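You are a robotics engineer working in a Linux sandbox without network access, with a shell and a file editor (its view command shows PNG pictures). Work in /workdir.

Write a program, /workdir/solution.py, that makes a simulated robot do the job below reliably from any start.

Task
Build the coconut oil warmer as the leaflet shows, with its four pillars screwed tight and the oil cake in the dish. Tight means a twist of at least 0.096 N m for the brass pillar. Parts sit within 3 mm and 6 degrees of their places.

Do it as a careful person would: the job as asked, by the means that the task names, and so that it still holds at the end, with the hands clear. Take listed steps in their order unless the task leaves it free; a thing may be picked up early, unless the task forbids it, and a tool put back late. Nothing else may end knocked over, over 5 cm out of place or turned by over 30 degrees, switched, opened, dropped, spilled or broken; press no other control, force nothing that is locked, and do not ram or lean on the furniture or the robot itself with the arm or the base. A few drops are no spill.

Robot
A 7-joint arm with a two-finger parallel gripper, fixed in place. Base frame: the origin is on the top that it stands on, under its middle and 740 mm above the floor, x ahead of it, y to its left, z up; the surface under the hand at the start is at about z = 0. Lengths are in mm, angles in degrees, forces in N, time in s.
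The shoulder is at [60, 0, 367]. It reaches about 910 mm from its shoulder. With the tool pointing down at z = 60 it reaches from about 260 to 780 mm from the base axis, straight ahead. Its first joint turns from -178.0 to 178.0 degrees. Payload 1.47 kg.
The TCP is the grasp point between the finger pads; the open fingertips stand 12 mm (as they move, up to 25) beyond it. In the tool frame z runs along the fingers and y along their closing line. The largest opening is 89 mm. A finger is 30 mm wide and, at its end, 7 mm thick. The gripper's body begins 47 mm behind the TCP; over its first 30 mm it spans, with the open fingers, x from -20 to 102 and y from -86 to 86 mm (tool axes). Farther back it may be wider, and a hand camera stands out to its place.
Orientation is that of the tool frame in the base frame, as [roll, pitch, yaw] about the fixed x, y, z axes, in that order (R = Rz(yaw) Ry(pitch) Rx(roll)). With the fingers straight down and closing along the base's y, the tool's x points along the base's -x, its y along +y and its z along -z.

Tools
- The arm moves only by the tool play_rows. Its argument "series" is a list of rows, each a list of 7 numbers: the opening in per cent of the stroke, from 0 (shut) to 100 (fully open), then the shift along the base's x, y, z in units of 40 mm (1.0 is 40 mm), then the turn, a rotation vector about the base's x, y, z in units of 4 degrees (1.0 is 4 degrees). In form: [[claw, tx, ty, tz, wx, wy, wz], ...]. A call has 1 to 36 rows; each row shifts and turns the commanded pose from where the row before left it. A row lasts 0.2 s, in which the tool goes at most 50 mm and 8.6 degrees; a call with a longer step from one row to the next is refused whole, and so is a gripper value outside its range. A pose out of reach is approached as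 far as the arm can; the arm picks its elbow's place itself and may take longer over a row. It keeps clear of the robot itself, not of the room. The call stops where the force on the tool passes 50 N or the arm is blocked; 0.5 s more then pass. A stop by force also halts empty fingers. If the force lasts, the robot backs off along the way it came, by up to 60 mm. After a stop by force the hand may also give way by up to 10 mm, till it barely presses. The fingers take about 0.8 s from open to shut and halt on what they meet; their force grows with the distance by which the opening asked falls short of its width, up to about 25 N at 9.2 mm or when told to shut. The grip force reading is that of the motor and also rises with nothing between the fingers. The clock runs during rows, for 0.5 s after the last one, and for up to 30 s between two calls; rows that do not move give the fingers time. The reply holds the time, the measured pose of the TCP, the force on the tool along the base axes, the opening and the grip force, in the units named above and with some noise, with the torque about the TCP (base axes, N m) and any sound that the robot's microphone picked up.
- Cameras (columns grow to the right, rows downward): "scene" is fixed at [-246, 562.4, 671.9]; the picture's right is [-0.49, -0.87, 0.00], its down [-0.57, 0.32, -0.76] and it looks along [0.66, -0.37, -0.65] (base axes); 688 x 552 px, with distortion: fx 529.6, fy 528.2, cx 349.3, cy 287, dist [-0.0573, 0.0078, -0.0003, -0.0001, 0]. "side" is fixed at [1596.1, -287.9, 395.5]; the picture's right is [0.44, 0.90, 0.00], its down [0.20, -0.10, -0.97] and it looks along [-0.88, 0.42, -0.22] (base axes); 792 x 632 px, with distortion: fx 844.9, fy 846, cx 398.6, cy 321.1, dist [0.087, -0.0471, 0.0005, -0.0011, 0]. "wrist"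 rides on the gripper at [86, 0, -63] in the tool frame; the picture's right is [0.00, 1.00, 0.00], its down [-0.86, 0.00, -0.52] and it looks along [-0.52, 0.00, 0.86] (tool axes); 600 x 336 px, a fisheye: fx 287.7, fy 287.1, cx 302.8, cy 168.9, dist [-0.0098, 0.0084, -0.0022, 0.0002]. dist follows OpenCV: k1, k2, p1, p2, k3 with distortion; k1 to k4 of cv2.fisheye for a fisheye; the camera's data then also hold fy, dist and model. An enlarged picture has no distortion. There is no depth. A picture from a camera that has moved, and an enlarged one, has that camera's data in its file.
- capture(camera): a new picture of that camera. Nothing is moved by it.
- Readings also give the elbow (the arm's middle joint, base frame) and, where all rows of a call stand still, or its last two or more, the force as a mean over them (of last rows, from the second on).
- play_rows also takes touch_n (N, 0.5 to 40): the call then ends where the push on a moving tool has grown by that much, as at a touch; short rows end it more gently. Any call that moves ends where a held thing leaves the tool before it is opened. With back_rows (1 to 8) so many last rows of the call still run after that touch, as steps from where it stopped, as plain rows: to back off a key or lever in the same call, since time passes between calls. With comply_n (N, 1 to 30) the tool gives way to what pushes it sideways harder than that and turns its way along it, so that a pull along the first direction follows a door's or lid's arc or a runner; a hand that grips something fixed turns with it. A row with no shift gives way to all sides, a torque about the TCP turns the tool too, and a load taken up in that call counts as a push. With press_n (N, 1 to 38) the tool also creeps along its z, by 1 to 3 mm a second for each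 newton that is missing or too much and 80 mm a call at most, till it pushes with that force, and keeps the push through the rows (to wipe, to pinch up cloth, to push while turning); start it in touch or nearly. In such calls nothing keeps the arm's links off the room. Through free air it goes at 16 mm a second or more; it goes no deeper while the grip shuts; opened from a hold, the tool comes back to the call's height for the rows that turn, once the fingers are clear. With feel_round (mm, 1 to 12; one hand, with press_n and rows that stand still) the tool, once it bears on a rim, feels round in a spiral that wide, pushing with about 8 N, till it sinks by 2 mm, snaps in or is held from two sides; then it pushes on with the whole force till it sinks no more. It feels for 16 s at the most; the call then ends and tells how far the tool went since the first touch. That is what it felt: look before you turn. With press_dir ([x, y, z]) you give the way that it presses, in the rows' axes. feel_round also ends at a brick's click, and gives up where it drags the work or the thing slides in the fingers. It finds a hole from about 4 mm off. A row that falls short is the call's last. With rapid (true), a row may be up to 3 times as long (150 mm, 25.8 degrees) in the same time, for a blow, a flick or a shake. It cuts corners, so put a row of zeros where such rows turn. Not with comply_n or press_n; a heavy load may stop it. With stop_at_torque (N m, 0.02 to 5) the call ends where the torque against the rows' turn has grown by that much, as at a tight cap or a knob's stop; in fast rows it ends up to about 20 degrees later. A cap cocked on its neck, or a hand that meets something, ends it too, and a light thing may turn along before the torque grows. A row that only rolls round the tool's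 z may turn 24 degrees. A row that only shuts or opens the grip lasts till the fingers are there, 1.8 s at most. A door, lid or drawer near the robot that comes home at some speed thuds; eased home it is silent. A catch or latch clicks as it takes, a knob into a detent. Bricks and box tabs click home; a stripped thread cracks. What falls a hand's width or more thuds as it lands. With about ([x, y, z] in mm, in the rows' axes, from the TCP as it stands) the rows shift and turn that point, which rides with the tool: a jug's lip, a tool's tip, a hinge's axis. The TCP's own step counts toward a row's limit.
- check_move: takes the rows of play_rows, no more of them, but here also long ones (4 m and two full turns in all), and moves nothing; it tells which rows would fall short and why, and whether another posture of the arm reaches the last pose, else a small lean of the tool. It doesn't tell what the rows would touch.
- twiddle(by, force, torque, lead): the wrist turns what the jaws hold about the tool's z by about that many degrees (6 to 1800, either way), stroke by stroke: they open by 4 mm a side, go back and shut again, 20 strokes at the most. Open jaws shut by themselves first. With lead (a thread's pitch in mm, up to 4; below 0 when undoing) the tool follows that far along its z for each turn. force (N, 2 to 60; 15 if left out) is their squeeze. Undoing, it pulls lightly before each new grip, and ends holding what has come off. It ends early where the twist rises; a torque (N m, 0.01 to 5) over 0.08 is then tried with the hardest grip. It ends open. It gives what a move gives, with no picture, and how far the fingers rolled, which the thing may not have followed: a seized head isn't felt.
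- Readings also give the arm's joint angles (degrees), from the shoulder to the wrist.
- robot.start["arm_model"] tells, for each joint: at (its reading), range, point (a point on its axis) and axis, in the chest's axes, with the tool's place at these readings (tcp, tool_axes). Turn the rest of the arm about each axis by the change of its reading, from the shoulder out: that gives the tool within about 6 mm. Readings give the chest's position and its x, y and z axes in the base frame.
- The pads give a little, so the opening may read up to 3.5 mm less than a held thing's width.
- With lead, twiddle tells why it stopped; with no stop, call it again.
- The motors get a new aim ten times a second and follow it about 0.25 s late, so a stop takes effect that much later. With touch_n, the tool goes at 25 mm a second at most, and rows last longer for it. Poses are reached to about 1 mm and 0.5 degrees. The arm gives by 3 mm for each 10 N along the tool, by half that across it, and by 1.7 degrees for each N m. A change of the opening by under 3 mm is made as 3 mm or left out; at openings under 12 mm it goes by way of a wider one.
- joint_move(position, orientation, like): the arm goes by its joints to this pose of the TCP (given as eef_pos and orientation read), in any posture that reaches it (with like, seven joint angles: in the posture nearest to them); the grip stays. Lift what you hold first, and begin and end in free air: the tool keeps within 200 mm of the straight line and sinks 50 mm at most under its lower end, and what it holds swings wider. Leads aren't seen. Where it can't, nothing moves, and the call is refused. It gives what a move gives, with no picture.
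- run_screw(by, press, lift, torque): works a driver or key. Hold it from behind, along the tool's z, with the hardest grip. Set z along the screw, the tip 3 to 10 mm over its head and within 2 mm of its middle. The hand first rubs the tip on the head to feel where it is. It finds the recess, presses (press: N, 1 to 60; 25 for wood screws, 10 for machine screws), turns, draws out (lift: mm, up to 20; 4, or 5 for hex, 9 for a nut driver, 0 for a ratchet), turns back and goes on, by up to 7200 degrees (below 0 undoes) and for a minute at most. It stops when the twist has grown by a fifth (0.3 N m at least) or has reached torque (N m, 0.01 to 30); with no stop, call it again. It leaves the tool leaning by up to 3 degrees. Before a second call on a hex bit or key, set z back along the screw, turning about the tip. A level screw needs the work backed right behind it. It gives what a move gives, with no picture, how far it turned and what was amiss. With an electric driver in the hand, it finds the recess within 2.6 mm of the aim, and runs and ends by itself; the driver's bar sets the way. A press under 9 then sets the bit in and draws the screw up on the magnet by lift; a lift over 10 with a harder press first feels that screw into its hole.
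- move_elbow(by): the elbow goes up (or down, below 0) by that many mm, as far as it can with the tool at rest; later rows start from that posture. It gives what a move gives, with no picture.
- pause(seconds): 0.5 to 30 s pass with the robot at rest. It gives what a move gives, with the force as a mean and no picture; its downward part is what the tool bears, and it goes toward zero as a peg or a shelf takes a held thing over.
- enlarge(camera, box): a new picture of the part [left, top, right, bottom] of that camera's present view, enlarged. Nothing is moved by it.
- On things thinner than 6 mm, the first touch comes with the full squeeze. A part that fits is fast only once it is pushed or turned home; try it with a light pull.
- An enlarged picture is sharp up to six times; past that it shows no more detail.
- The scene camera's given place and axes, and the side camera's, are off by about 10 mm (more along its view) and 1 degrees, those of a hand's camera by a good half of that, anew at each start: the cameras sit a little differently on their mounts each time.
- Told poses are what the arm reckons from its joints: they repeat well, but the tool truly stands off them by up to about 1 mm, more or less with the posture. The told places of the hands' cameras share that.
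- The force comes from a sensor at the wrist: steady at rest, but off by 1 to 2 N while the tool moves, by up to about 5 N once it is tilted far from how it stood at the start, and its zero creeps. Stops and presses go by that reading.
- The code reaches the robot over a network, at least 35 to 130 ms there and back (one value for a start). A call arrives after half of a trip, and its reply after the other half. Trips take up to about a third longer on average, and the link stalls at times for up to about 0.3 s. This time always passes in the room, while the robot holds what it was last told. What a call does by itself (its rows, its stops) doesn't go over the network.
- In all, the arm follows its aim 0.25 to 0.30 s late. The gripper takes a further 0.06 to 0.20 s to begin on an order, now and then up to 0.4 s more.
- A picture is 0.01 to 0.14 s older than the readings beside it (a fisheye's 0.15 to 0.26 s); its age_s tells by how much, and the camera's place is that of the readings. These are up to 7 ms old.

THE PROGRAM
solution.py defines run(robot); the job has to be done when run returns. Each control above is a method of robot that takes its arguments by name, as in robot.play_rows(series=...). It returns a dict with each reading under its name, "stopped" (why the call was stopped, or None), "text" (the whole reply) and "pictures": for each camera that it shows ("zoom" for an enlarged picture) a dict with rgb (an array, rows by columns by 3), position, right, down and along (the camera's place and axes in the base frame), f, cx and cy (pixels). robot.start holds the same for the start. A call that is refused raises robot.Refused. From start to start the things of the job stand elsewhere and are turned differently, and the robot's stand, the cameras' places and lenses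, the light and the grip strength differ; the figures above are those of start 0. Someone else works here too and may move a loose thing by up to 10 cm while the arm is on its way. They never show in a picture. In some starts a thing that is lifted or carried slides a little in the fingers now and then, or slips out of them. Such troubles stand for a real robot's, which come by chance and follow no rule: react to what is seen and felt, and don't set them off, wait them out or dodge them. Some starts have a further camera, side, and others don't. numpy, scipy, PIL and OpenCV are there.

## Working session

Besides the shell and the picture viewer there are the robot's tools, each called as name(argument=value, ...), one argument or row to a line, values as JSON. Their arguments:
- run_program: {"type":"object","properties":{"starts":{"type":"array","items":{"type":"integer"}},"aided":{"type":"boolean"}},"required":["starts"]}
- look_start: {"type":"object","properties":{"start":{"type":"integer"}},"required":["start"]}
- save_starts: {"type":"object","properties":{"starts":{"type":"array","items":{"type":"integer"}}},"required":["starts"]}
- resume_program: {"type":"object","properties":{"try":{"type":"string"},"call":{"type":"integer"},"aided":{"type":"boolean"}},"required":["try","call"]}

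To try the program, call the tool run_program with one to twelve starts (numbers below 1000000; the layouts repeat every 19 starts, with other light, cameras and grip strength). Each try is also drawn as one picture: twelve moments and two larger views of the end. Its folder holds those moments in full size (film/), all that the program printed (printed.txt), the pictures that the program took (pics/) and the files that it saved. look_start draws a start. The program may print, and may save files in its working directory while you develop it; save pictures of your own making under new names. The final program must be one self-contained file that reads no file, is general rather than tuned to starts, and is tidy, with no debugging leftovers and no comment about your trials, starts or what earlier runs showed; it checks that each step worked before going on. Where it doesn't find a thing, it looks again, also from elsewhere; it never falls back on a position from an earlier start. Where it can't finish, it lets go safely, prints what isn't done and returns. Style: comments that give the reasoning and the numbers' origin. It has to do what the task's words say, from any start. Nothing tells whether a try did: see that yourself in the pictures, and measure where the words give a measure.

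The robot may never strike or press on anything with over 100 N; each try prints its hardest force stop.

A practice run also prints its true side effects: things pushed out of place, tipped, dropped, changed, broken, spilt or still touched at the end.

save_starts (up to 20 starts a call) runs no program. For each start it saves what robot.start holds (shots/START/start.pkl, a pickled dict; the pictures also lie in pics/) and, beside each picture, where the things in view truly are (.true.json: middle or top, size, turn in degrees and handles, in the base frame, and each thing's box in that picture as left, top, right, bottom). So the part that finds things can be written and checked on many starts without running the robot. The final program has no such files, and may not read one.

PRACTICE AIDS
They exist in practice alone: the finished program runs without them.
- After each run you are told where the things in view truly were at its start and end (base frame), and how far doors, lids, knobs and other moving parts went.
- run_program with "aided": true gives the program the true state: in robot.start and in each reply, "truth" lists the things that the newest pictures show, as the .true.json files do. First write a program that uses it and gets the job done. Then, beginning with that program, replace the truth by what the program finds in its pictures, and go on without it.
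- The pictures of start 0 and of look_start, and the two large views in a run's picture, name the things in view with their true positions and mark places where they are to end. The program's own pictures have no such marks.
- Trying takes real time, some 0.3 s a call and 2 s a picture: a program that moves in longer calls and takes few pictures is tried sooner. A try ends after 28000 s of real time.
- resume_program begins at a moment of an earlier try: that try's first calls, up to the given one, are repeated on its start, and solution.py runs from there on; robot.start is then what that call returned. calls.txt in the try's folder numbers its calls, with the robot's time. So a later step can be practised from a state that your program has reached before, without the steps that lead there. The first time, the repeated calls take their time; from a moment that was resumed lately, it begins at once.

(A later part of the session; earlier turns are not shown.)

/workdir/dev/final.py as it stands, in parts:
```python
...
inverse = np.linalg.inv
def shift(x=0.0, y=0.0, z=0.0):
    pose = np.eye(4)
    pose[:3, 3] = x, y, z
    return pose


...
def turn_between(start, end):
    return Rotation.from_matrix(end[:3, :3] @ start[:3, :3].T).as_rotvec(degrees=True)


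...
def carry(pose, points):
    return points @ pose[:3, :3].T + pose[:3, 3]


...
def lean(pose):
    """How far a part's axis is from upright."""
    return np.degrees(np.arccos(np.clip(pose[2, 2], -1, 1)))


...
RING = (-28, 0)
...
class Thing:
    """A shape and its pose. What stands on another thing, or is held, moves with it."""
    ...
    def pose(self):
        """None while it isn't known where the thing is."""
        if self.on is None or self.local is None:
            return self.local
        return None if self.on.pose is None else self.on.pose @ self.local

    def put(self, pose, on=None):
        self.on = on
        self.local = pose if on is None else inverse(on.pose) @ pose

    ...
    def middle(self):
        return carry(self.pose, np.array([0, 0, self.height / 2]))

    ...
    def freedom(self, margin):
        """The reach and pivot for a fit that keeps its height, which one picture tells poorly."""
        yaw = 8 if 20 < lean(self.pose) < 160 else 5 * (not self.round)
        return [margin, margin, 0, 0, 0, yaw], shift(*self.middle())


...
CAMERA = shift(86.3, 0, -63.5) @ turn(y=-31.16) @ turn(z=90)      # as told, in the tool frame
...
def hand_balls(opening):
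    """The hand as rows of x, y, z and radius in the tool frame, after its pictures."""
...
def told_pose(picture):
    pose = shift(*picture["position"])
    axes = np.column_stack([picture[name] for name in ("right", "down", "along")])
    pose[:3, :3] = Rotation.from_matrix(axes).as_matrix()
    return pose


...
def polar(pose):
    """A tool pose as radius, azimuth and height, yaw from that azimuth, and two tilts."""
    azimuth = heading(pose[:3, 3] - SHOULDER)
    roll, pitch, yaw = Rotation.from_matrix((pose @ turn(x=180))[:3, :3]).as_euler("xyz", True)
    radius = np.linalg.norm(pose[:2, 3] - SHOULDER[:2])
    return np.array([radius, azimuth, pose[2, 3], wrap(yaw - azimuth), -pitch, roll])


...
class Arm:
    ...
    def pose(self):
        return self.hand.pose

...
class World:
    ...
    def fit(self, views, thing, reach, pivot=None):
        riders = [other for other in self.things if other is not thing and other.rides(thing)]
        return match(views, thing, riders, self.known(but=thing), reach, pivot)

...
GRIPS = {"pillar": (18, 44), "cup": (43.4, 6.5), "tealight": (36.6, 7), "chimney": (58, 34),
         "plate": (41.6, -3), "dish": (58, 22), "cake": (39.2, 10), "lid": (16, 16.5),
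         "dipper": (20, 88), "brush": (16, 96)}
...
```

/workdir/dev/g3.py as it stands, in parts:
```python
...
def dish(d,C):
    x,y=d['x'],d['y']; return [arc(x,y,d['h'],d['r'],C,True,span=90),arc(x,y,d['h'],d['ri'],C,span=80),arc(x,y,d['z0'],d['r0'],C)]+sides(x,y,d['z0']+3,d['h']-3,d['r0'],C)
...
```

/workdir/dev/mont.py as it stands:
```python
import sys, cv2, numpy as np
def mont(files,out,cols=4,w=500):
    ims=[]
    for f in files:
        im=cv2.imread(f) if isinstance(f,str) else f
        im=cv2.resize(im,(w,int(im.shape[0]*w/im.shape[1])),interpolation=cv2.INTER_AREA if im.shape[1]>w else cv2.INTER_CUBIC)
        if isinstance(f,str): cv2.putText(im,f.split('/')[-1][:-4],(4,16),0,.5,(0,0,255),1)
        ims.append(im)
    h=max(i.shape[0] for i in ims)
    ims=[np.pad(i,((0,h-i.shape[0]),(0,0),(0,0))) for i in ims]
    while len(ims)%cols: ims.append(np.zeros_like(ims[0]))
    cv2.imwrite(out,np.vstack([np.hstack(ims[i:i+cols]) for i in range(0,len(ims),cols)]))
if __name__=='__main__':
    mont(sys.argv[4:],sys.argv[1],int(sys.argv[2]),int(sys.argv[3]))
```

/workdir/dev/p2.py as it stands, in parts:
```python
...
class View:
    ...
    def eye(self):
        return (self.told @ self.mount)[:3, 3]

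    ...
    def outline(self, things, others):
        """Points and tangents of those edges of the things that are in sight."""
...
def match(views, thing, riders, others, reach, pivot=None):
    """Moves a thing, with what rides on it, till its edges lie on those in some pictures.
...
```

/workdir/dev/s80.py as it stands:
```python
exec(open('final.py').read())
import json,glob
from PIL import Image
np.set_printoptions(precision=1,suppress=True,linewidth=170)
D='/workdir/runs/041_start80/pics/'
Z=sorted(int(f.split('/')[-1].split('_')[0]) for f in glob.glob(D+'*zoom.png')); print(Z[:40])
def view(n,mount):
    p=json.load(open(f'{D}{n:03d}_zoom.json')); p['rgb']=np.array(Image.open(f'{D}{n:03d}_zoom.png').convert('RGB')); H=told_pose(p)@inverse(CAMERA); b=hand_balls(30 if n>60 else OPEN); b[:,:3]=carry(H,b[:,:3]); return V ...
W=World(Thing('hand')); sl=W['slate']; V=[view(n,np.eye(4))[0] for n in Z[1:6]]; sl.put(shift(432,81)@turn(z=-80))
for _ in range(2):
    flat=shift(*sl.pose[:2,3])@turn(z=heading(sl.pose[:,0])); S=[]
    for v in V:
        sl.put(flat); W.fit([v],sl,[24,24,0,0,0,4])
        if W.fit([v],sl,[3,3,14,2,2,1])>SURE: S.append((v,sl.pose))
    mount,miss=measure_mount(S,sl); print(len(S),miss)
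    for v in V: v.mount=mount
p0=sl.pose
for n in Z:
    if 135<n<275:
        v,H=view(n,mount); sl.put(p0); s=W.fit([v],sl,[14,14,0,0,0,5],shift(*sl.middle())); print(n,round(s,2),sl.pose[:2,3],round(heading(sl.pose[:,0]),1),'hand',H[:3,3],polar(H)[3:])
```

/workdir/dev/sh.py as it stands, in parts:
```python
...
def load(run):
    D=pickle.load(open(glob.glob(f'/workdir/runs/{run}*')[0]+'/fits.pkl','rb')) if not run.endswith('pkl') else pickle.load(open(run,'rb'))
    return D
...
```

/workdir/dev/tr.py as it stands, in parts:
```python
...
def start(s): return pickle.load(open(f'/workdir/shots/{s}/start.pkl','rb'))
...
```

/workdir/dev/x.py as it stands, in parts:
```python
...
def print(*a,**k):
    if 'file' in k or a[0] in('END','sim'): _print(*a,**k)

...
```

View /workdir/runs/042_start80/film.png

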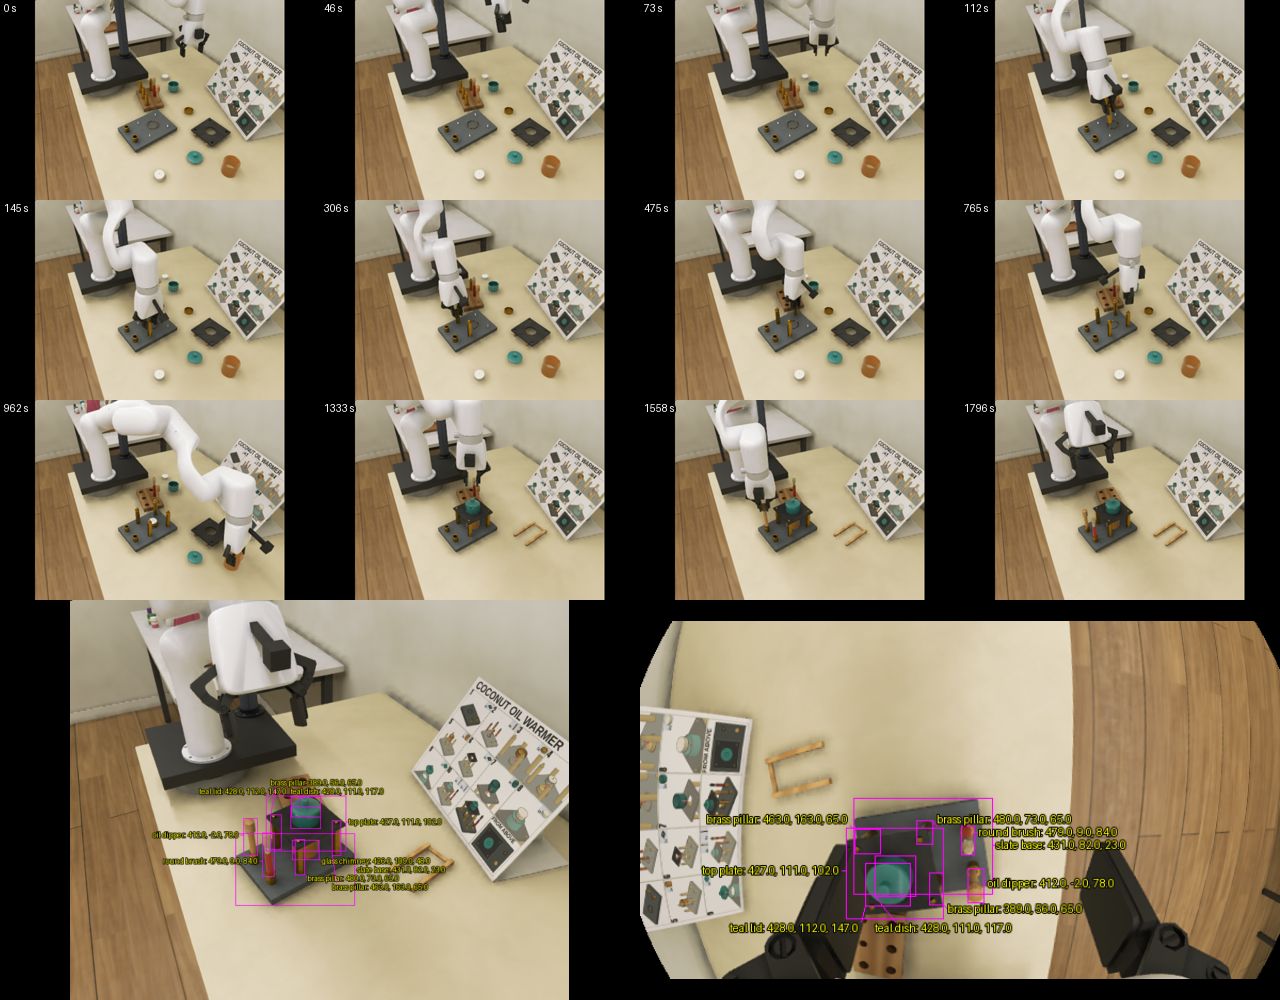

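```bash
cd /workdir/runs/042_start80; python3 - <<'E'
L=[l.split() for l in open('calls.txt')]
ab={'play_rows':'r','pause':'p','enlarge':'E','capture':'C','check_move':'c','move_elbow':'m','twiddle':'T','joint_move':'J'}
def show(a,b):
    print(a,L[a-1][1],' '.join(ab[L[i][3]]+(f'{float(L[i][1])-float(L[i-1][1]):.1f}' if L[i][3] in('play_rows','pause') else '') for i in range(a-1,b)))
show(338,402); show(610,705); show(728,808); show(830,915)
E
cd /workdir/dev; cat > s81.py <<'E'
src=open('s80.py').read().replace('041_start80','042_start80').split('p0=sl.pose')[0]; exec(src)
p0=sl.pose; cup=W['cup']; dish=W['dish']; cake=W['cake']; plate=W['plate']
ring=lambda:carry(sl.pose,np.array([*RING,0.]))[:2]
ims=[]
for n in Z:
    if 560<n:
        v,H=view(n,mount)
        if np.linalg.norm(H[:2,3]-[427,80])>150: continue
        sl.put(p0); s=W.fit([v],sl,[6,6,0,0,0,3],shift(*sl.middle())); o=f'{n} sl {s:.2f} ring {ring()} hand {H[:3,3]} {polar(H)[3:].round()}'
        if n<800:
            dish.put(shift(427,110,96)); s=W.fit([v],dish,*dish.freedom(5)); o+=f' dish {s:.2f} {dish.pose[:2,3]}'
            cake.put(shift(427,110,110)); s=W.fit([v],cake,*cake.freedom(7)); o+=f' cake {s:.2f} {cake.pose[:2,3]}'; dish.put(None); cake.put(None)
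        print(o,flush=True)
E
timeout 150 python3 s81.py | cut -c1-200
```

```text
338 856.8 E c c r1.7 p1.0 E E r1.2 r2.3 r1.6 r0.8 r0.8 r0.9 r0.8 r1.4 p1.6 r1.6 c c r1.6 r3.6 p1.1 E E r1.4 r2.2 r1.6 r0.9 r0.8 r1.4 p1.5 r1.7 c c r1.7 r5.6 p1.1 E E r1.3 r2.4 r1.7 r0.8 r1.5 p1.6 r1.6 c c r1.6 r7.4 p1.1 E E r1.4 r2.2 r1.5 r0.8 r0.8 r1.9 r1.2 r1.6 r2.0 p1.1 E E
610 1228.5 p1.1 E c c r3.2 p1.1 E E c c r0.8 p1.1 E E r1.7 r2.4 r1.5 r0.8 r1.5 r17.2 p1.5 r1.7 c c r2.2 p1.0 E E r2.4 r2.2 r1.6 r0.8 r0.9 r1.4 r3.1 p1.5 r2.9 c r2.5 p1.1 C c r0.8 p1.1 E C c r2.1 r2.0 r2.0 r2.1 p1.1 E C c r5.8 p1.1 E C c c r7.0 p1.1 E r0.9 r3.9 r0.9 r0.8 r0.8 r0.8 r1.3 p1.0 r2.3 p1.1 E c c r2.3 r2.2 r2.0 r2.0 r2.1 r2.0 p1.1 E E r1.6 r2.4 r1.5 r0.8 r1.4 r5.9 r1.0 r1.6 r2.1 p1.1
728 1407.3 r2.8 r1.8 p1.1 E E r1.9 r2.0 r1.6 r0.8 r0.9 r1.4 r17.3 p1.5 r1.7 c c r2.2 p1.1 E E r2.5 r2.1 r1.4 r0.8 r0.8 r0.9 r0.8 r1.5 r17.3 p1.5 r1.7 c c r3.0 p1.1 E E r2.5 r2.0 r1.5 r0.8 r0.8 r1.0 r0.8 r1.5 r17.4 p1.6 r1.7 c c r3.8 p1.1 E E r1.5 r2.1 r1.4 r0.9 r1.4 r17.3 p1.6 r1.6 c c r4.0 p1.1 E E r1.7 r2.1 r1.4 r0.8 r0.8 r5.2 r1.2 r1.6 r2.1 p1.1 E E c
830 1601.3 r1.8 p1.1 E E r1.8 r2.1 r1.4 r0.8 r0.9 r0.8 r0.8 r1.6 r17.2 p1.6 r1.6 c c r2.2 p1.1 E E r2.5 r2.0 r1.6 r0.8 r1.7 r17.2 p1.6 r1.6 c c r3.0 p1.1 E E c c r1.6 p1.1 E E r1.9 r2.0 r1.5 r0.8 r0.8 r0.8 r0.9 r1.5 r17.2 p1.6 r1.6 c c r3.8 p1.1 E E r2.7 r2.0 r1.4 r0.8 r0.9 r1.5 r17.2 p1.6 r1.6 c c r4.0 p1.1 E E r1.9 r2.0 r1.5 r0.8 r0.8 r5.2 r1.0 r1.7 r2.0 p1.1 E E c
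[9, 14, 19, 23, 28, 34, 40, 41, 42, 43, 44, 45, 46, 52, 69, 70, 83, 97, 98, 111, 112, 118, 133, 134, 140, 141, 150, 168, 169, 181, 182, 187, 198, 199, 205, 206, 215, 221, 222, 236]
4 0.24469089742173444
5 0.2516745266656809
563 sl 0.11 ring [424.9 102. ] hand [430.8 110.5 219. ] [-0. -0.  0.] dish 1.00 [427.4 109.9] cake 0.44 [431.3 110.4]
572 sl 0.25 ring [421.5 110.8] hand [430.4 110.3 184.2] [-0.  0. -0.] dish 0.26 [424.3 105. ] cake 0.23 [421.4 101.5]
577 sl 0.38 ring [423.  110.4] hand [431.5 111.2 219.6] [-0.  3.  1.] dish 0.15 [424.2 115.2] cake 0.35 [434.3 113. ]
578 sl 0.43 ring [425.6 110.4] hand [431.5 111.1 219.6] [-0.  3.  1.] dish 0.16 [423.  105.3] cake 0.32 [431.9 111. ]
590 sl 0.40 ring [426.1 110.8] hand [426.5 111.2 218.7] [-1.  3. -0.] dish 0.92 [427.3 111.2] cake 0.50 [433.  112.9]
591 sl 0.10 ring [427.  104.2] hand [426.5 111.2 218.8] [-1.  3. -0.] dish 0.98 [427.3 111.2] cake 0.36 [430.1 111.9]
611 sl 0.30 ring [430.6 109.7] hand [431.8 114.3 243.9] [-1.  3. -2.] dish 0.61 [427.  111.2] cake 0.60 [429.3 112.5]
612 sl 0.46 ring [425.7 110.8] hand [431.8 114.3 243.9] [-1.  3. -2.] dish 0.75 [427.1 111.3] cake 0.44 [428.9 115.6]
623 sl 0.41 ring [425.6 110.9] hand [429.2 113.4 243.5] [-1.  1. -0.] dish 0.87 [427.  111.3] cake 0.64 [429.8 109.1]
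624 sl 0.16 ring [431.2 110. ] hand [429.2 113.4 243.6] [-1.  1. -0.] dish 0.99 [427.  111.2] cake 0.96 [429.7 109. ]
629 sl 0.41 ring [425.9 110.8] hand [433.4 110.  231.4] [ 3.  0. -0.] dish 0.88 [427.3 111.1] cake 0.67 [430.2 109. ]
641 sl 0.46 ring [425.7 110.7] hand [430.9 111.8 230.7] [3. 0. 0.] dish 0.94 [427.1 111. ] cake 0.89 [427.9 110.1]
642 sl 0.16 ring [434.1 100.1] hand [431.  111.8 230.8] [3. 0. 0.] dish 1.00 [427.2 110.9] cake 0.98 [428.  109.9]
660 sl 0.41 ring [429.8 110. ] hand [434.3 113.6 255.1] [1. 1. 0.] dish 0.57 [427.2 111.3] cake 0.66 [428.4 110.5]
661 sl 0.47 ring [425.8 110.8] hand [434.3 113.6 255.1] [1. 1. 0.] dish 0.68 [427.3 111.3] cake 0.52 [428.3 110.5]
666 sl 0.44 ring [426.1 110.4] hand [434.1 113.3 261.3] [1. 1. 0.] dish 0.61 [427.2 111.1] cake 0.68 [428.2 110.2]
667 sl 0.48 ring [425.9 110.5] hand [434.1 113.3 261.3] [1. 1. 0.] dish 0.68 [427.3 111.1] cake 0.58 [428.2 110.2]
681 sl 0.11 ring [430.5 115.8] hand [434.7 110.6 261.3] [-28.   1.   0.] dish 0.59 [427.5 111.9] cake 0.59 [428.8 110.8]
682 sl 0.41 ring [425.9 110.9] hand [434.7 110.6 261.2] [-28.   1.   0.] dish 0.69 [427.6 111.9] cake 0.52 [428.8 110.8]
699 sl 0.28 ring [424.5 109.1] hand [510.8 133.1 400.2] [ 0. 21.  0.] dish 0.52 [427.7 111.7] cake 0.09 [421.3 117.2]
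712 sl 0.37 ring [426.1 110.8] hand [527.7  18.4 400. ] [-70.   0.   0.] dish 0.71 [427.5 112. ] cake 0.19 [418.6 107.7]
719 sl 0.20 ring [424.7 109.4] hand [432.4 111.1 258.2] [133.   1.   1.] dish 0.65 [427.3 112.2] cake 0.30 [422.5 103.7]
730 sl 0.24 ring [426.7 110.2] hand [430.2 112.2 223. ] [133.   2.   0.] dish 0.58 [427.1 112.7] cake 0.48 [429.8 112.4]
740 sl 0.46 ring [425.3 110.6] hand [425.  111.  254.3] [ 3. 16. -1.] dish 0.51 [426.9 112.4] cake 0.29 [432.6 112.4]
741 sl 0.49 ring [425.7 110.7] hand [425.  111.  254.3] [ 3. 16. -1.] dish 0.45 [427.  112.4] cake 0.13 [429.4 116.8]
752 sl 0.47 ring [425.7 110.5] hand [400.6 105.6 249.5] [ 3. 16. -1.] dish 0.60 [426.6 113.7] cake 0.33 [432.5 103. ]
753 sl 0.13 ring [432.8 113.5] hand [400.6 105.6 249.5] [ 3. 16. -1.] dish 0.64 [426.8 113.2] cake 0.38 [432.9 103. ]
778 sl 0.55 ring [425.8 110.6] hand [418.8  -0.6 212.9] [-3.  1. -1.] dish 0.00 [427. 110.] cake 0.00 [427. 110.]
779 sl 0.39 ring [425.7 110.6] hand [418.8  -0.6 212.9] [-3.  1. -1.] dish 0.54 [427.3 111.9] cake 0.23 [434.1 119. ]
793 sl 0.79 ring [425.6 110.6] hand [417.    1.  214.9] [26.  1. -0.] dish 0.00 [427. 110.] cake 0.00 [427. 110.]
794 sl 0.42 ring [425.7 110.6] hand [417.    1.  214.9] [26.  1. -0.] dish 0.42 [427.4 112. ] cake 0.07 [416.8 105.1]
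811 sl 0.32 ring [425.6 110.6] hand [417.9  -4.  214.4] [-33.   3.   0.]
812 sl 0.44 ring [425.6 110.8] hand [417.9  -4.  214.4] [-33.   3.   0.]
828 sl 0.80 ring [425.7 110.6] hand [415.5   2.  212.2] [56.  5.  0.]
829 sl 0.33 ring [425.3 110.7] hand [415.5   2.  212.2] [56.  5.  0.]
842 sl 0.63 ring [425.9 110.5] hand [408.6  -0.1 212.4] [156.   6.   0.]
843 sl 0.39 ring [425.7 110.4] hand [408.6  -0.1 212.4] [156.   6.   0.]
855 sl 0.33 ring [425.3 110.5] hand [419.2  -4.9 211.3] [157.   7.  -0.]
856 sl 0.65 ring [425.3 110.5] hand [419.2  -4.9 211.3] [157.   7.  -0.]
881 sl 0.29 ring [425.7 110.4] hand [483.4  11.7 219.8] [ 4.  1. -1.]
882 sl 0.31 ring [425.7 110.4] hand [483.4  11.6 219.8] [ 4.  1. -1.]
898 sl 0.38 ring [425.4 110.6] hand [485.8  10.  221.1] [-26.   0.  -1.]
899 sl 0.46 ring [425.6 110.5] hand [485.8  10.  221.1] [-26.   0.  -1.]
913 sl 0.60 ring [425.4 110.2] hand [484.4  14.3 219. ] [33.  2. -1.]
914 sl 0.36 ring [425.5 110.3] hand [484.5  14.3 219. ] [33.  2. -1.]
919 sl 0.49 ring [425.8 110.1] hand [483.4  13.3 216.2] [33.  5.  1.]
920 sl 0.36 ring [425.7 110.2] hand [483.4  13.3 216.2] [33.  5.  1.]
936 sl 0.39 ring [425.8 110.6] hand [484.1   7.5 216.4] [-56.   4.   1.]
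937 sl 0.50 ring [425.9 110.6] hand [484.1   7.5 216.4] [-56.   4.   1.]
952 sl 0.35 ring [425.7 110.1] hand [476.9   8.1 214.8] [-156.    6.   -0.]
953 sl 0.36 ring [425.9 110.3] hand [476.9   8.1 214.8] [-156.    6.   -0.]
964 sl 0.32 ring [425.6 110.4] hand [483.1  11.2 213. ] [-156.    5.    1.]
965 sl 0.57 ring [425.8 111. ] hand [483.1  11.3 213.1] [-156.    5.    1.]
978 sl 0.28 ring [425.6 110.3] hand [510.4 135.7 400.5] [-0. 21. -0.]
979 sl 0.05 ring [425.8 116.2] hand [510.4 135.7 400.5] [-0. 21. -0.]
983 sl 0.39 ring [425.5 110.2] hand [517.9  -2.6 400.8] [ 0. 20.  0.]
984 sl 0.69 ring [425.4 110. ] hand [517.9  -2.7 400.9] [ 0. 20.  0.]
988 sl 0.53 ring [425.5 109.9] hand [544.   12.5 400.4] [-0. 23. -0.]
989 sl 0.63 ring [425.4 109.9] hand [544.   12.5 400.4] [-0. 23. -0.]
```

```bash
cd /workdir/dev; cat > s82.py <<'E'
src=open('s80.py').read().replace('041_start80','042_start80').split('p0=sl.pose')[0]; exec(src)
from mont import mont
print(mount[:3,3],turn_between(np.eye(4),mount))
ims=[]
def draw(v,thing,im,col):
    pts=v.outline([thing],[])[0]
    return pts
import inspect
for n,kind,seat in [(n,'dipper',(411.4,-2.7,20)) for n in (778,793,811,828,842)]+[(n,'brush',(478.4,9.1,20)) for n in (881,898,913,936,952)]+[(660,'lid',(427.5,111,133)),(681,'lid',(427.5,111,133))]:
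    v,H=view(n,mount); P=Thing(kind); res=[]
    b=hand_balls(GRIPS[kind][0]); b[:,:3]=carry(H,b[:,:3]); v.balls=b
    P.put(shift(seat[0]-.4,seat[1]+1,seat[2]+80)); piv=H@shift(z=17); s0=match([v],P,[],[],[1,1,1,.5,1,0],piv); p0=P.pose
    s1=match([v],P,[],[],[4,1,4,1.5,4,0],piv); p1=P.pose
    print(n,kind,f'{s0:.2f}',p0[:3,3],round(lean(p0),1),f'{s1:.2f}',p1[:3,3],round(lean(p1),1),'local',(inverse(H)@p1)[:3,3])
    ims.append(f'{D}{n:03d}_zoom.png')
mont(ims,'/workdir/v/s82.png',6,300)
E
timeout 100 python3 s82.py; sed -n '/^def match/,/^def /p' p2.py | head -70
```

```text
[9, 14, 19, 23, 28, 34, 40, 41, 42, 43, 44, 45, 46, 52, 69, 70, 83, 97, 98, 111, 112, 118, 133, 134, 140, 141, 150, 168, 169, 181, 182, 187, 198, 199, 205, 206, 215, 221, 222, 236]
4 0.24469089742173444
5 0.2516745266656809
[-4.2  8.9 -5.2] [-0.2 -0.1  0.2]
778 dipper 0.74 [416.4  -1.6 100.5] 2.0 0.89 [415.6  -1.6  97.3] 0.4 local [ -5.2   0.1 115.6]
793 dipper 0.96 [411.3  -3.8  99.9] 1.7 0.96 [411.5  -3.6 100.8] 2.1 local [ -8.9   0.9 114. ]
811 dipper 0.80 [413.4  -0.5 101.9] 0.9 0.99 [413.2  -0.3 101.7] 1.9 local [-12.1   0.3 112.3]
828 dipper 0.91 [414.1  -2.1  99.3] 0.7 0.96 [414.1  -1.8 100.3] 0.8 local [-13.5   1.  111.2]
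842 dipper 1.00 [413.   -2.  100.6] 1.5 1.00 [413.   -2.  100.6] 1.5 local [-15.7   0.7 110.9]
881 brush 0.96 [481.6  11.1  98.5] 0.9 0.95 [481.5  11.1  99.1] 0.6 local [ -3.   -0.7 120.7]
898 brush 0.70 [477.9  11.8 101.2] 1.4 0.85 [479.   11.4 104.3] 2.5 local [ -7.3  -0.2 116.8]
913 brush 0.80 [481.3   8.6 100.2] 1.0 0.95 [479.7   7.3 103.1] 2.9 local [-11.7   2.  115.7]
936 brush 0.12 [479.6   8.9  97.8] 1.8 0.72 [481.8  13.3 100.8] 1.8 local [-14.5  -0.2 114.9]
952 brush 0.93 [477.5  11.  101.8] 0.9 0.92 [477.5  11.  101.8] 1.0 local [-13.    2.  112.3]
660 lid 0.28 [430.  112.6 210.8] 2.0 0.86 [431.6 112.3 206.9] 2.8 local [-3.4  0.5 48.2]
681 lid 0.56 [429.5 111.4 210.8] 2.2 0.77 [432.4 110.9 210.8] 3.7 local [-2.9  0.4 50.4]
def match(views, thing, riders, others, reach, pivot=None):
    """Moves a thing, with what rides on it, till its edges lie on those in some pictures.

    `reach` is how far it may be off: three shifts and three turns, in the axes of `pivot`
    (its own pose if none is given). Returns the share of its edge points that are borne out.
    """
    reach, start = np.array(reach, float), thing.pose
    pivot = start if pivot is None else pivot
    scale = np.mean([view.scale(thing.middle()) for view in views])

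    def motion(change):
        return pivot @ nudge(change) @ inverse(pivot)

    def outlines():
        pieces = [(view, *view.outline([thing] + riders, others)) for view in views]
        return [piece for piece in pieces if len(piece[1]) >= 15]

    # First a grid of poses is tried, as fine as some thousands of them allow.
    pieces = [(view, thin(points, 120), thin(tangents, 120)) for view, points, tangents in outlines()]
    if not pieces:
        return 0.0
    lever = np.radians(np.linalg.norm(pieces[0][1] - pivot[:3, 3], axis=1).mean())
    travel, pitch = reach * [1, 1, 1, lever, lever, lever], 1.0
    while np.prod(2 * np.round(travel / pitch) + 1) > 12000 / len(pieces):
        pitch *= 1.1
    counts = np.round(travel / pitch).astype(int)
    axes = [np.arange(-n, n + 1) * far / max(n, 1) for n, far in zip(counts, reach)]
    shifts = np.array(list(product(*axes[:3])))
    cap, trials = 1.5 * pitch * scale, []
    for angles in product(*axes[3:]):
        turned, costs = motion([0, 0, 0, *angles]), 0
        for view, points, tangents in pieces:
            placed = carry(turned, points) + (shifts @ pivot[:3, :3].T)[:, None]
            costs += view.misfit(points, tangents, placed, cap, view.edge_distances())
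        trials.append((costs.min(), [*shifts[costs.argmin()], *angles]))
    change, free = np.array(min(trials)[1]), reach > 0

    # Then the best of them is refined by least squares, in ever narrower windows.
    tolerance = max(1.3, 0.45 * scale)
    for window in (max(cap, 3 * tolerance), 2 * tolerance, 1.3 * tolerance):
        thing.put(motion(change) @ start, thing.on)
        pieces, edges = outlines(), []
        if not pieces:
            return 0.0
        for view, points, tangents in pieces:
            found, pixels, normals = view.snap(points, tangents, window)
            edges.append((view, carry(inverse(motion(change)), points[found]), pixels, normals))

        def misses(values):
            change[free] = values
            moved = motion(change)
            return np.concatenate([((view.project(carry(moved, anchors)) - pixels) * normals).sum(1)
                                   for view, anchors, pixels, normals in edges])

        limits = reach[free]
        fit = least_squares(lambda values: np.r_[misses(values), 0.3 * values / limits], change[free],
                            bounds=(-2 * limits, 2 * limits), loss="cauchy", f_scale=window / 4)
        borne_out = (np.abs(misses(fit.x)) < tolerance).sum()
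    thing.put(motion(change) @ start, thing.on)
    return float(borne_out / sum(len(points) for _, points, _ in pieces))


def measure_mount(sightings, slate):
```

View /workdir/v/s82.png

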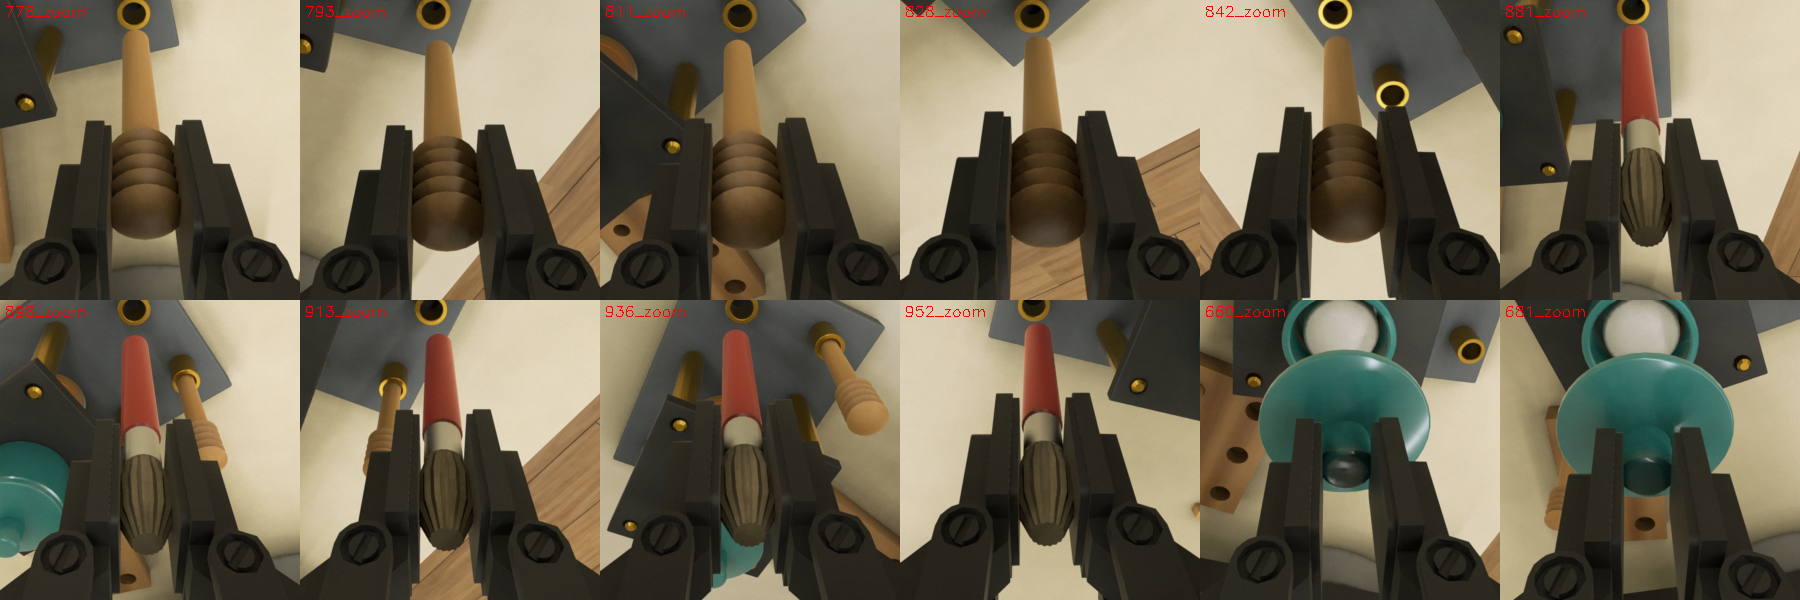

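save_starts(
  starts=[80,99,75,94],
)

```text
shots/80: start.pkl, pics/000_scene.true.json, pics/000_wrist.true.json, pics/000_side.true.json
shots/99: start.pkl, pics/000_scene.true.json, pics/000_wrist.true.json, pics/000_side.true.json
shots/75: start.pkl, pics/000_scene.true.json, pics/000_wrist.true.json, pics/000_side.true.json
shots/94: start.pkl, pics/000_scene.true.json, pics/000_wrist.true.json, pics/000_side.true.json
```

```bash
cd /workdir/dev; cat > s83.py <<'E'
exec(open('final.py').read())
import pickle,glob
np.set_printoptions(precision=2,suppress=True,linewidth=170)
for d in sorted(glob.glob('/workdir/shots/*/start.pkl'),key=lambda f:int(f.split('/')[-2])):
    s=pickle.load(open(d,'rb')); L=s['pictures']['wrist']; H=told_pose(L)@inverse(CAMERA); P=shift(*s['eef_pos']); P[:3,:3]=Rotation.from_euler('xyz',s['orientation'],degrees=True).as_matrix()
    print(d.split('/')[-2],H[:3,3]-s['eef_pos'],turn_between(P,H),s['orientation'],(inverse(P)@told_pose(L))[:3,3])
E
python3 s83.py; sed -n '/^def measure_mount/,/^def /p' p2.py
```

```text
0 [-0.78  0.41 -0.17] [-0.03 -0.02 -0.04] [-180.0, 0.0, -180.0] [ 87.1   0.5 -63.3]
2 [-0.48  0.79 -0.17] [ 0.03 -0.02  0.11] [180.0, 0.0, 180.0] [ 86.8   0.6 -63.3]
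3 [-0.75 -0.19  0.04] [0.05 0.04 0.03] [179.9, 0.0, -180.0] [ 87.    -0.29 -63.6 ]
4 [ 0.73 -0.6   0.24] [ 0.04 -0.02  0.  ] [180.0, 0.0, 179.9] [ 85.6   -0.65 -63.7 ]
5 [-0.87 -0.37 -0.  ] [-0.01  0.07 -0.04] [-180.0, 0.0, 180.0] [ 87.1  -0.3 -63.6]
6 [0.01 1.03 0.21] [ 0.07  0.09 -0.03] [180.0, 0.1, -180.0] [ 86.19   1.   -63.85]
7 [-0.32 -0.84  0.08] [-0.1   0.02 -0.02] [-180.0, 0.0, -180.0] [ 86.6  -0.7 -63.6]
8 [ 0.68 -1.03  0.01] [-0.    0.03 -0.09] [-180.0, 0.1, -179.8] [ 85.59  -0.9  -63.55]
9 [ 0.41 -0.79 -0.12] [ 0.03 -0.02 -0.04] [-179.9, -0.1, -179.9] [ 85.91  -0.76 -63.35]
10 [-0.12  0.84 -0.09] [ 0.06  0.03 -0.01] [180.0, 0.1, 179.8] [ 86.39   0.8  -63.45]
11 [-0.35  0.77  0.07] [-0.06 -0.05  0.03] [-180.0, 0.0, -180.0] [ 86.7   0.8 -63.5]
12 [ 0.95  0.17 -0.27] [-0.    0.05  0.05] [180.0, 0.0, 180.0] [ 85.3   0.1 -63.3]
13 [-0.3   0.69 -0.1 ] [ 0.03  0.   -0.03] [180.0, 0.0, 180.0] [ 86.6   0.7 -63.4]
14 [ 0.5  -0.59 -0.01] [-0.07  0.   -0.01] [180.0, 0.0, -180.0] [ 85.8  -0.5 -63.5]
15 [ 0.29  0.83 -0.02] [-0.01  0.01  0.06] [-180.0, 0.0, -179.9] [ 86.     0.75 -63.5 ]
16 [-0.47 -0.66  0.14] [-0.03 -0.03  0.02] [-180.0, 0.0, 179.9] [ 86.8   -0.65 -63.6 ]
17 [ 0.87 -0.78  0.2 ] [-0.04 -0.06  0.01] [180.0, 0.0, -179.9] [ 85.5   -0.75 -63.6 ]
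18 [-0.15 -0.61  0.03] [-0.02 -0.05 -0.03] [-180.0, -0.1, -179.9] [ 86.51  -0.55 -63.45]
75 [ 0.25 -0.43  0.24] [ 0.03  0.04 -0.04] [180.0, 0.0, -180.0] [ 86.   -0.4 -63.8]
80 [-2.49  0.08 -1.25] [ 0.03  0.   -0.03] [-180.0, 0.1, -180.0] [ 88.79   0.1  -62.26]
94 [ 0.52  0.42 -0.11] [-0.14 -0.03 -0.01] [-180.0, -0.1, 180.0] [ 85.81   0.6  -63.35]
99 [ 0.41 -0.59 -0.08] [ 0.   -0.01  0.04] [-180.0, 0.0, 179.9] [ 85.9   -0.65 -63.4 ]
def measure_mount(sightings, slate):
    """The camera's mount, from pictures of the slate, each with the pose that fits it there.

    The slate lies flat and still, so one mount and one pose must explain them all.
    Returns the mount and the worst picture's median miss in mm, and sets the slate's pose.
    """
    edges = []
    for view, pose in sightings:
        slate.put(pose)
        points, tangents = view.outline([slate], [])
        found, pixels, normals = view.snap(points, tangents, 2.5)
        edges.append((view, carry(inverse(pose), points[found]), pixels, normals))
    start = shift(*pose[:2, 3]) @ turn(z=heading(pose[:, 0]))

    def misses(values):
        slate.put(start @ nudge([values[6], values[7], 0, 0, 0, values[8]]))
        for view, points, pixels, normals in edges:
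            seen = project(view.picture, view.told @ nudge(values[:6]), carry(slate.pose, points))
            yield ((seen - pixels) * normals).sum(1) / view.scale(start[:3, 3])

    values = np.zeros(9)
    for loss in ("linear", "cauchy"):
        values = least_squares(lambda v: np.concatenate(list(misses(v))), values,
                               loss=loss, f_scale=0.3).x
    return nudge(values[:6]), max(np.median(np.abs(miss)) for miss in misses(values))
```

```bash
cd /workdir; cmp dev/final_042.py solution.py && echo same; wc -l solution.py; grep -n "offset\|CAMERA\|told_pose" solution.py
```

```text
same
1940 solution.py
298:CAMERA = shift(86.3, 0, -63.5) @ turn(y=-31.16) @ turn(z=90)      # as told, in the tool frame
332:    middle = rod(12, (78, 0, -73), (38, 0, -128)) + [(*CAMERA[:3, 3], 19), (93, 0, -74, 20)]
343:        self.told = told_pose(picture)
371:        offsets = self.balls[:, None, :3] - points
372:        along = (offsets * rays).sum(2)
373:        near = (offsets ** 2).sum(2) - along ** 2 < (self.balls[:, 3:] + 1) ** 2
436:        offsets = steps[1:-1][top[1]] + vertex
437:        return found, pixels[found] + offsets[:, None] * normals[found], normals[found]
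478:def told_pose(picture):
577:    offsets = np.array(list(product(np.arange(-reach, reach + 1, 4.0), repeat=2)))
600:        cells = np.round((offsets[:, None] + carry(attitude, inset)[:, :2] + span) / pitch).astype(int)
602:        middles = np.column_stack([place[:2] + offsets, props.max(1)])
829:        self.offset = (told_pose(self.lens) @ inverse(CAMERA))[:3, 3] - robot.start["eef_pos"]
842:        self.reading, pose = reading, shift(*self.offset + reading["eef_pos"])
936:        self.hand.put(told_pose(picture) @ inverse(CAMERA))
951:        pixels = project(self.lens, self.pose @ CAMERA @ self.mount, points)
1330:        arm.act("joint_move", position=(goal[:3, 3] - arm.offset).tolist(),
1593:            poses = [shift(*offset) @ touch for offset in (HOVER * UP, 30 * UP, 0 * UP, move)]
```

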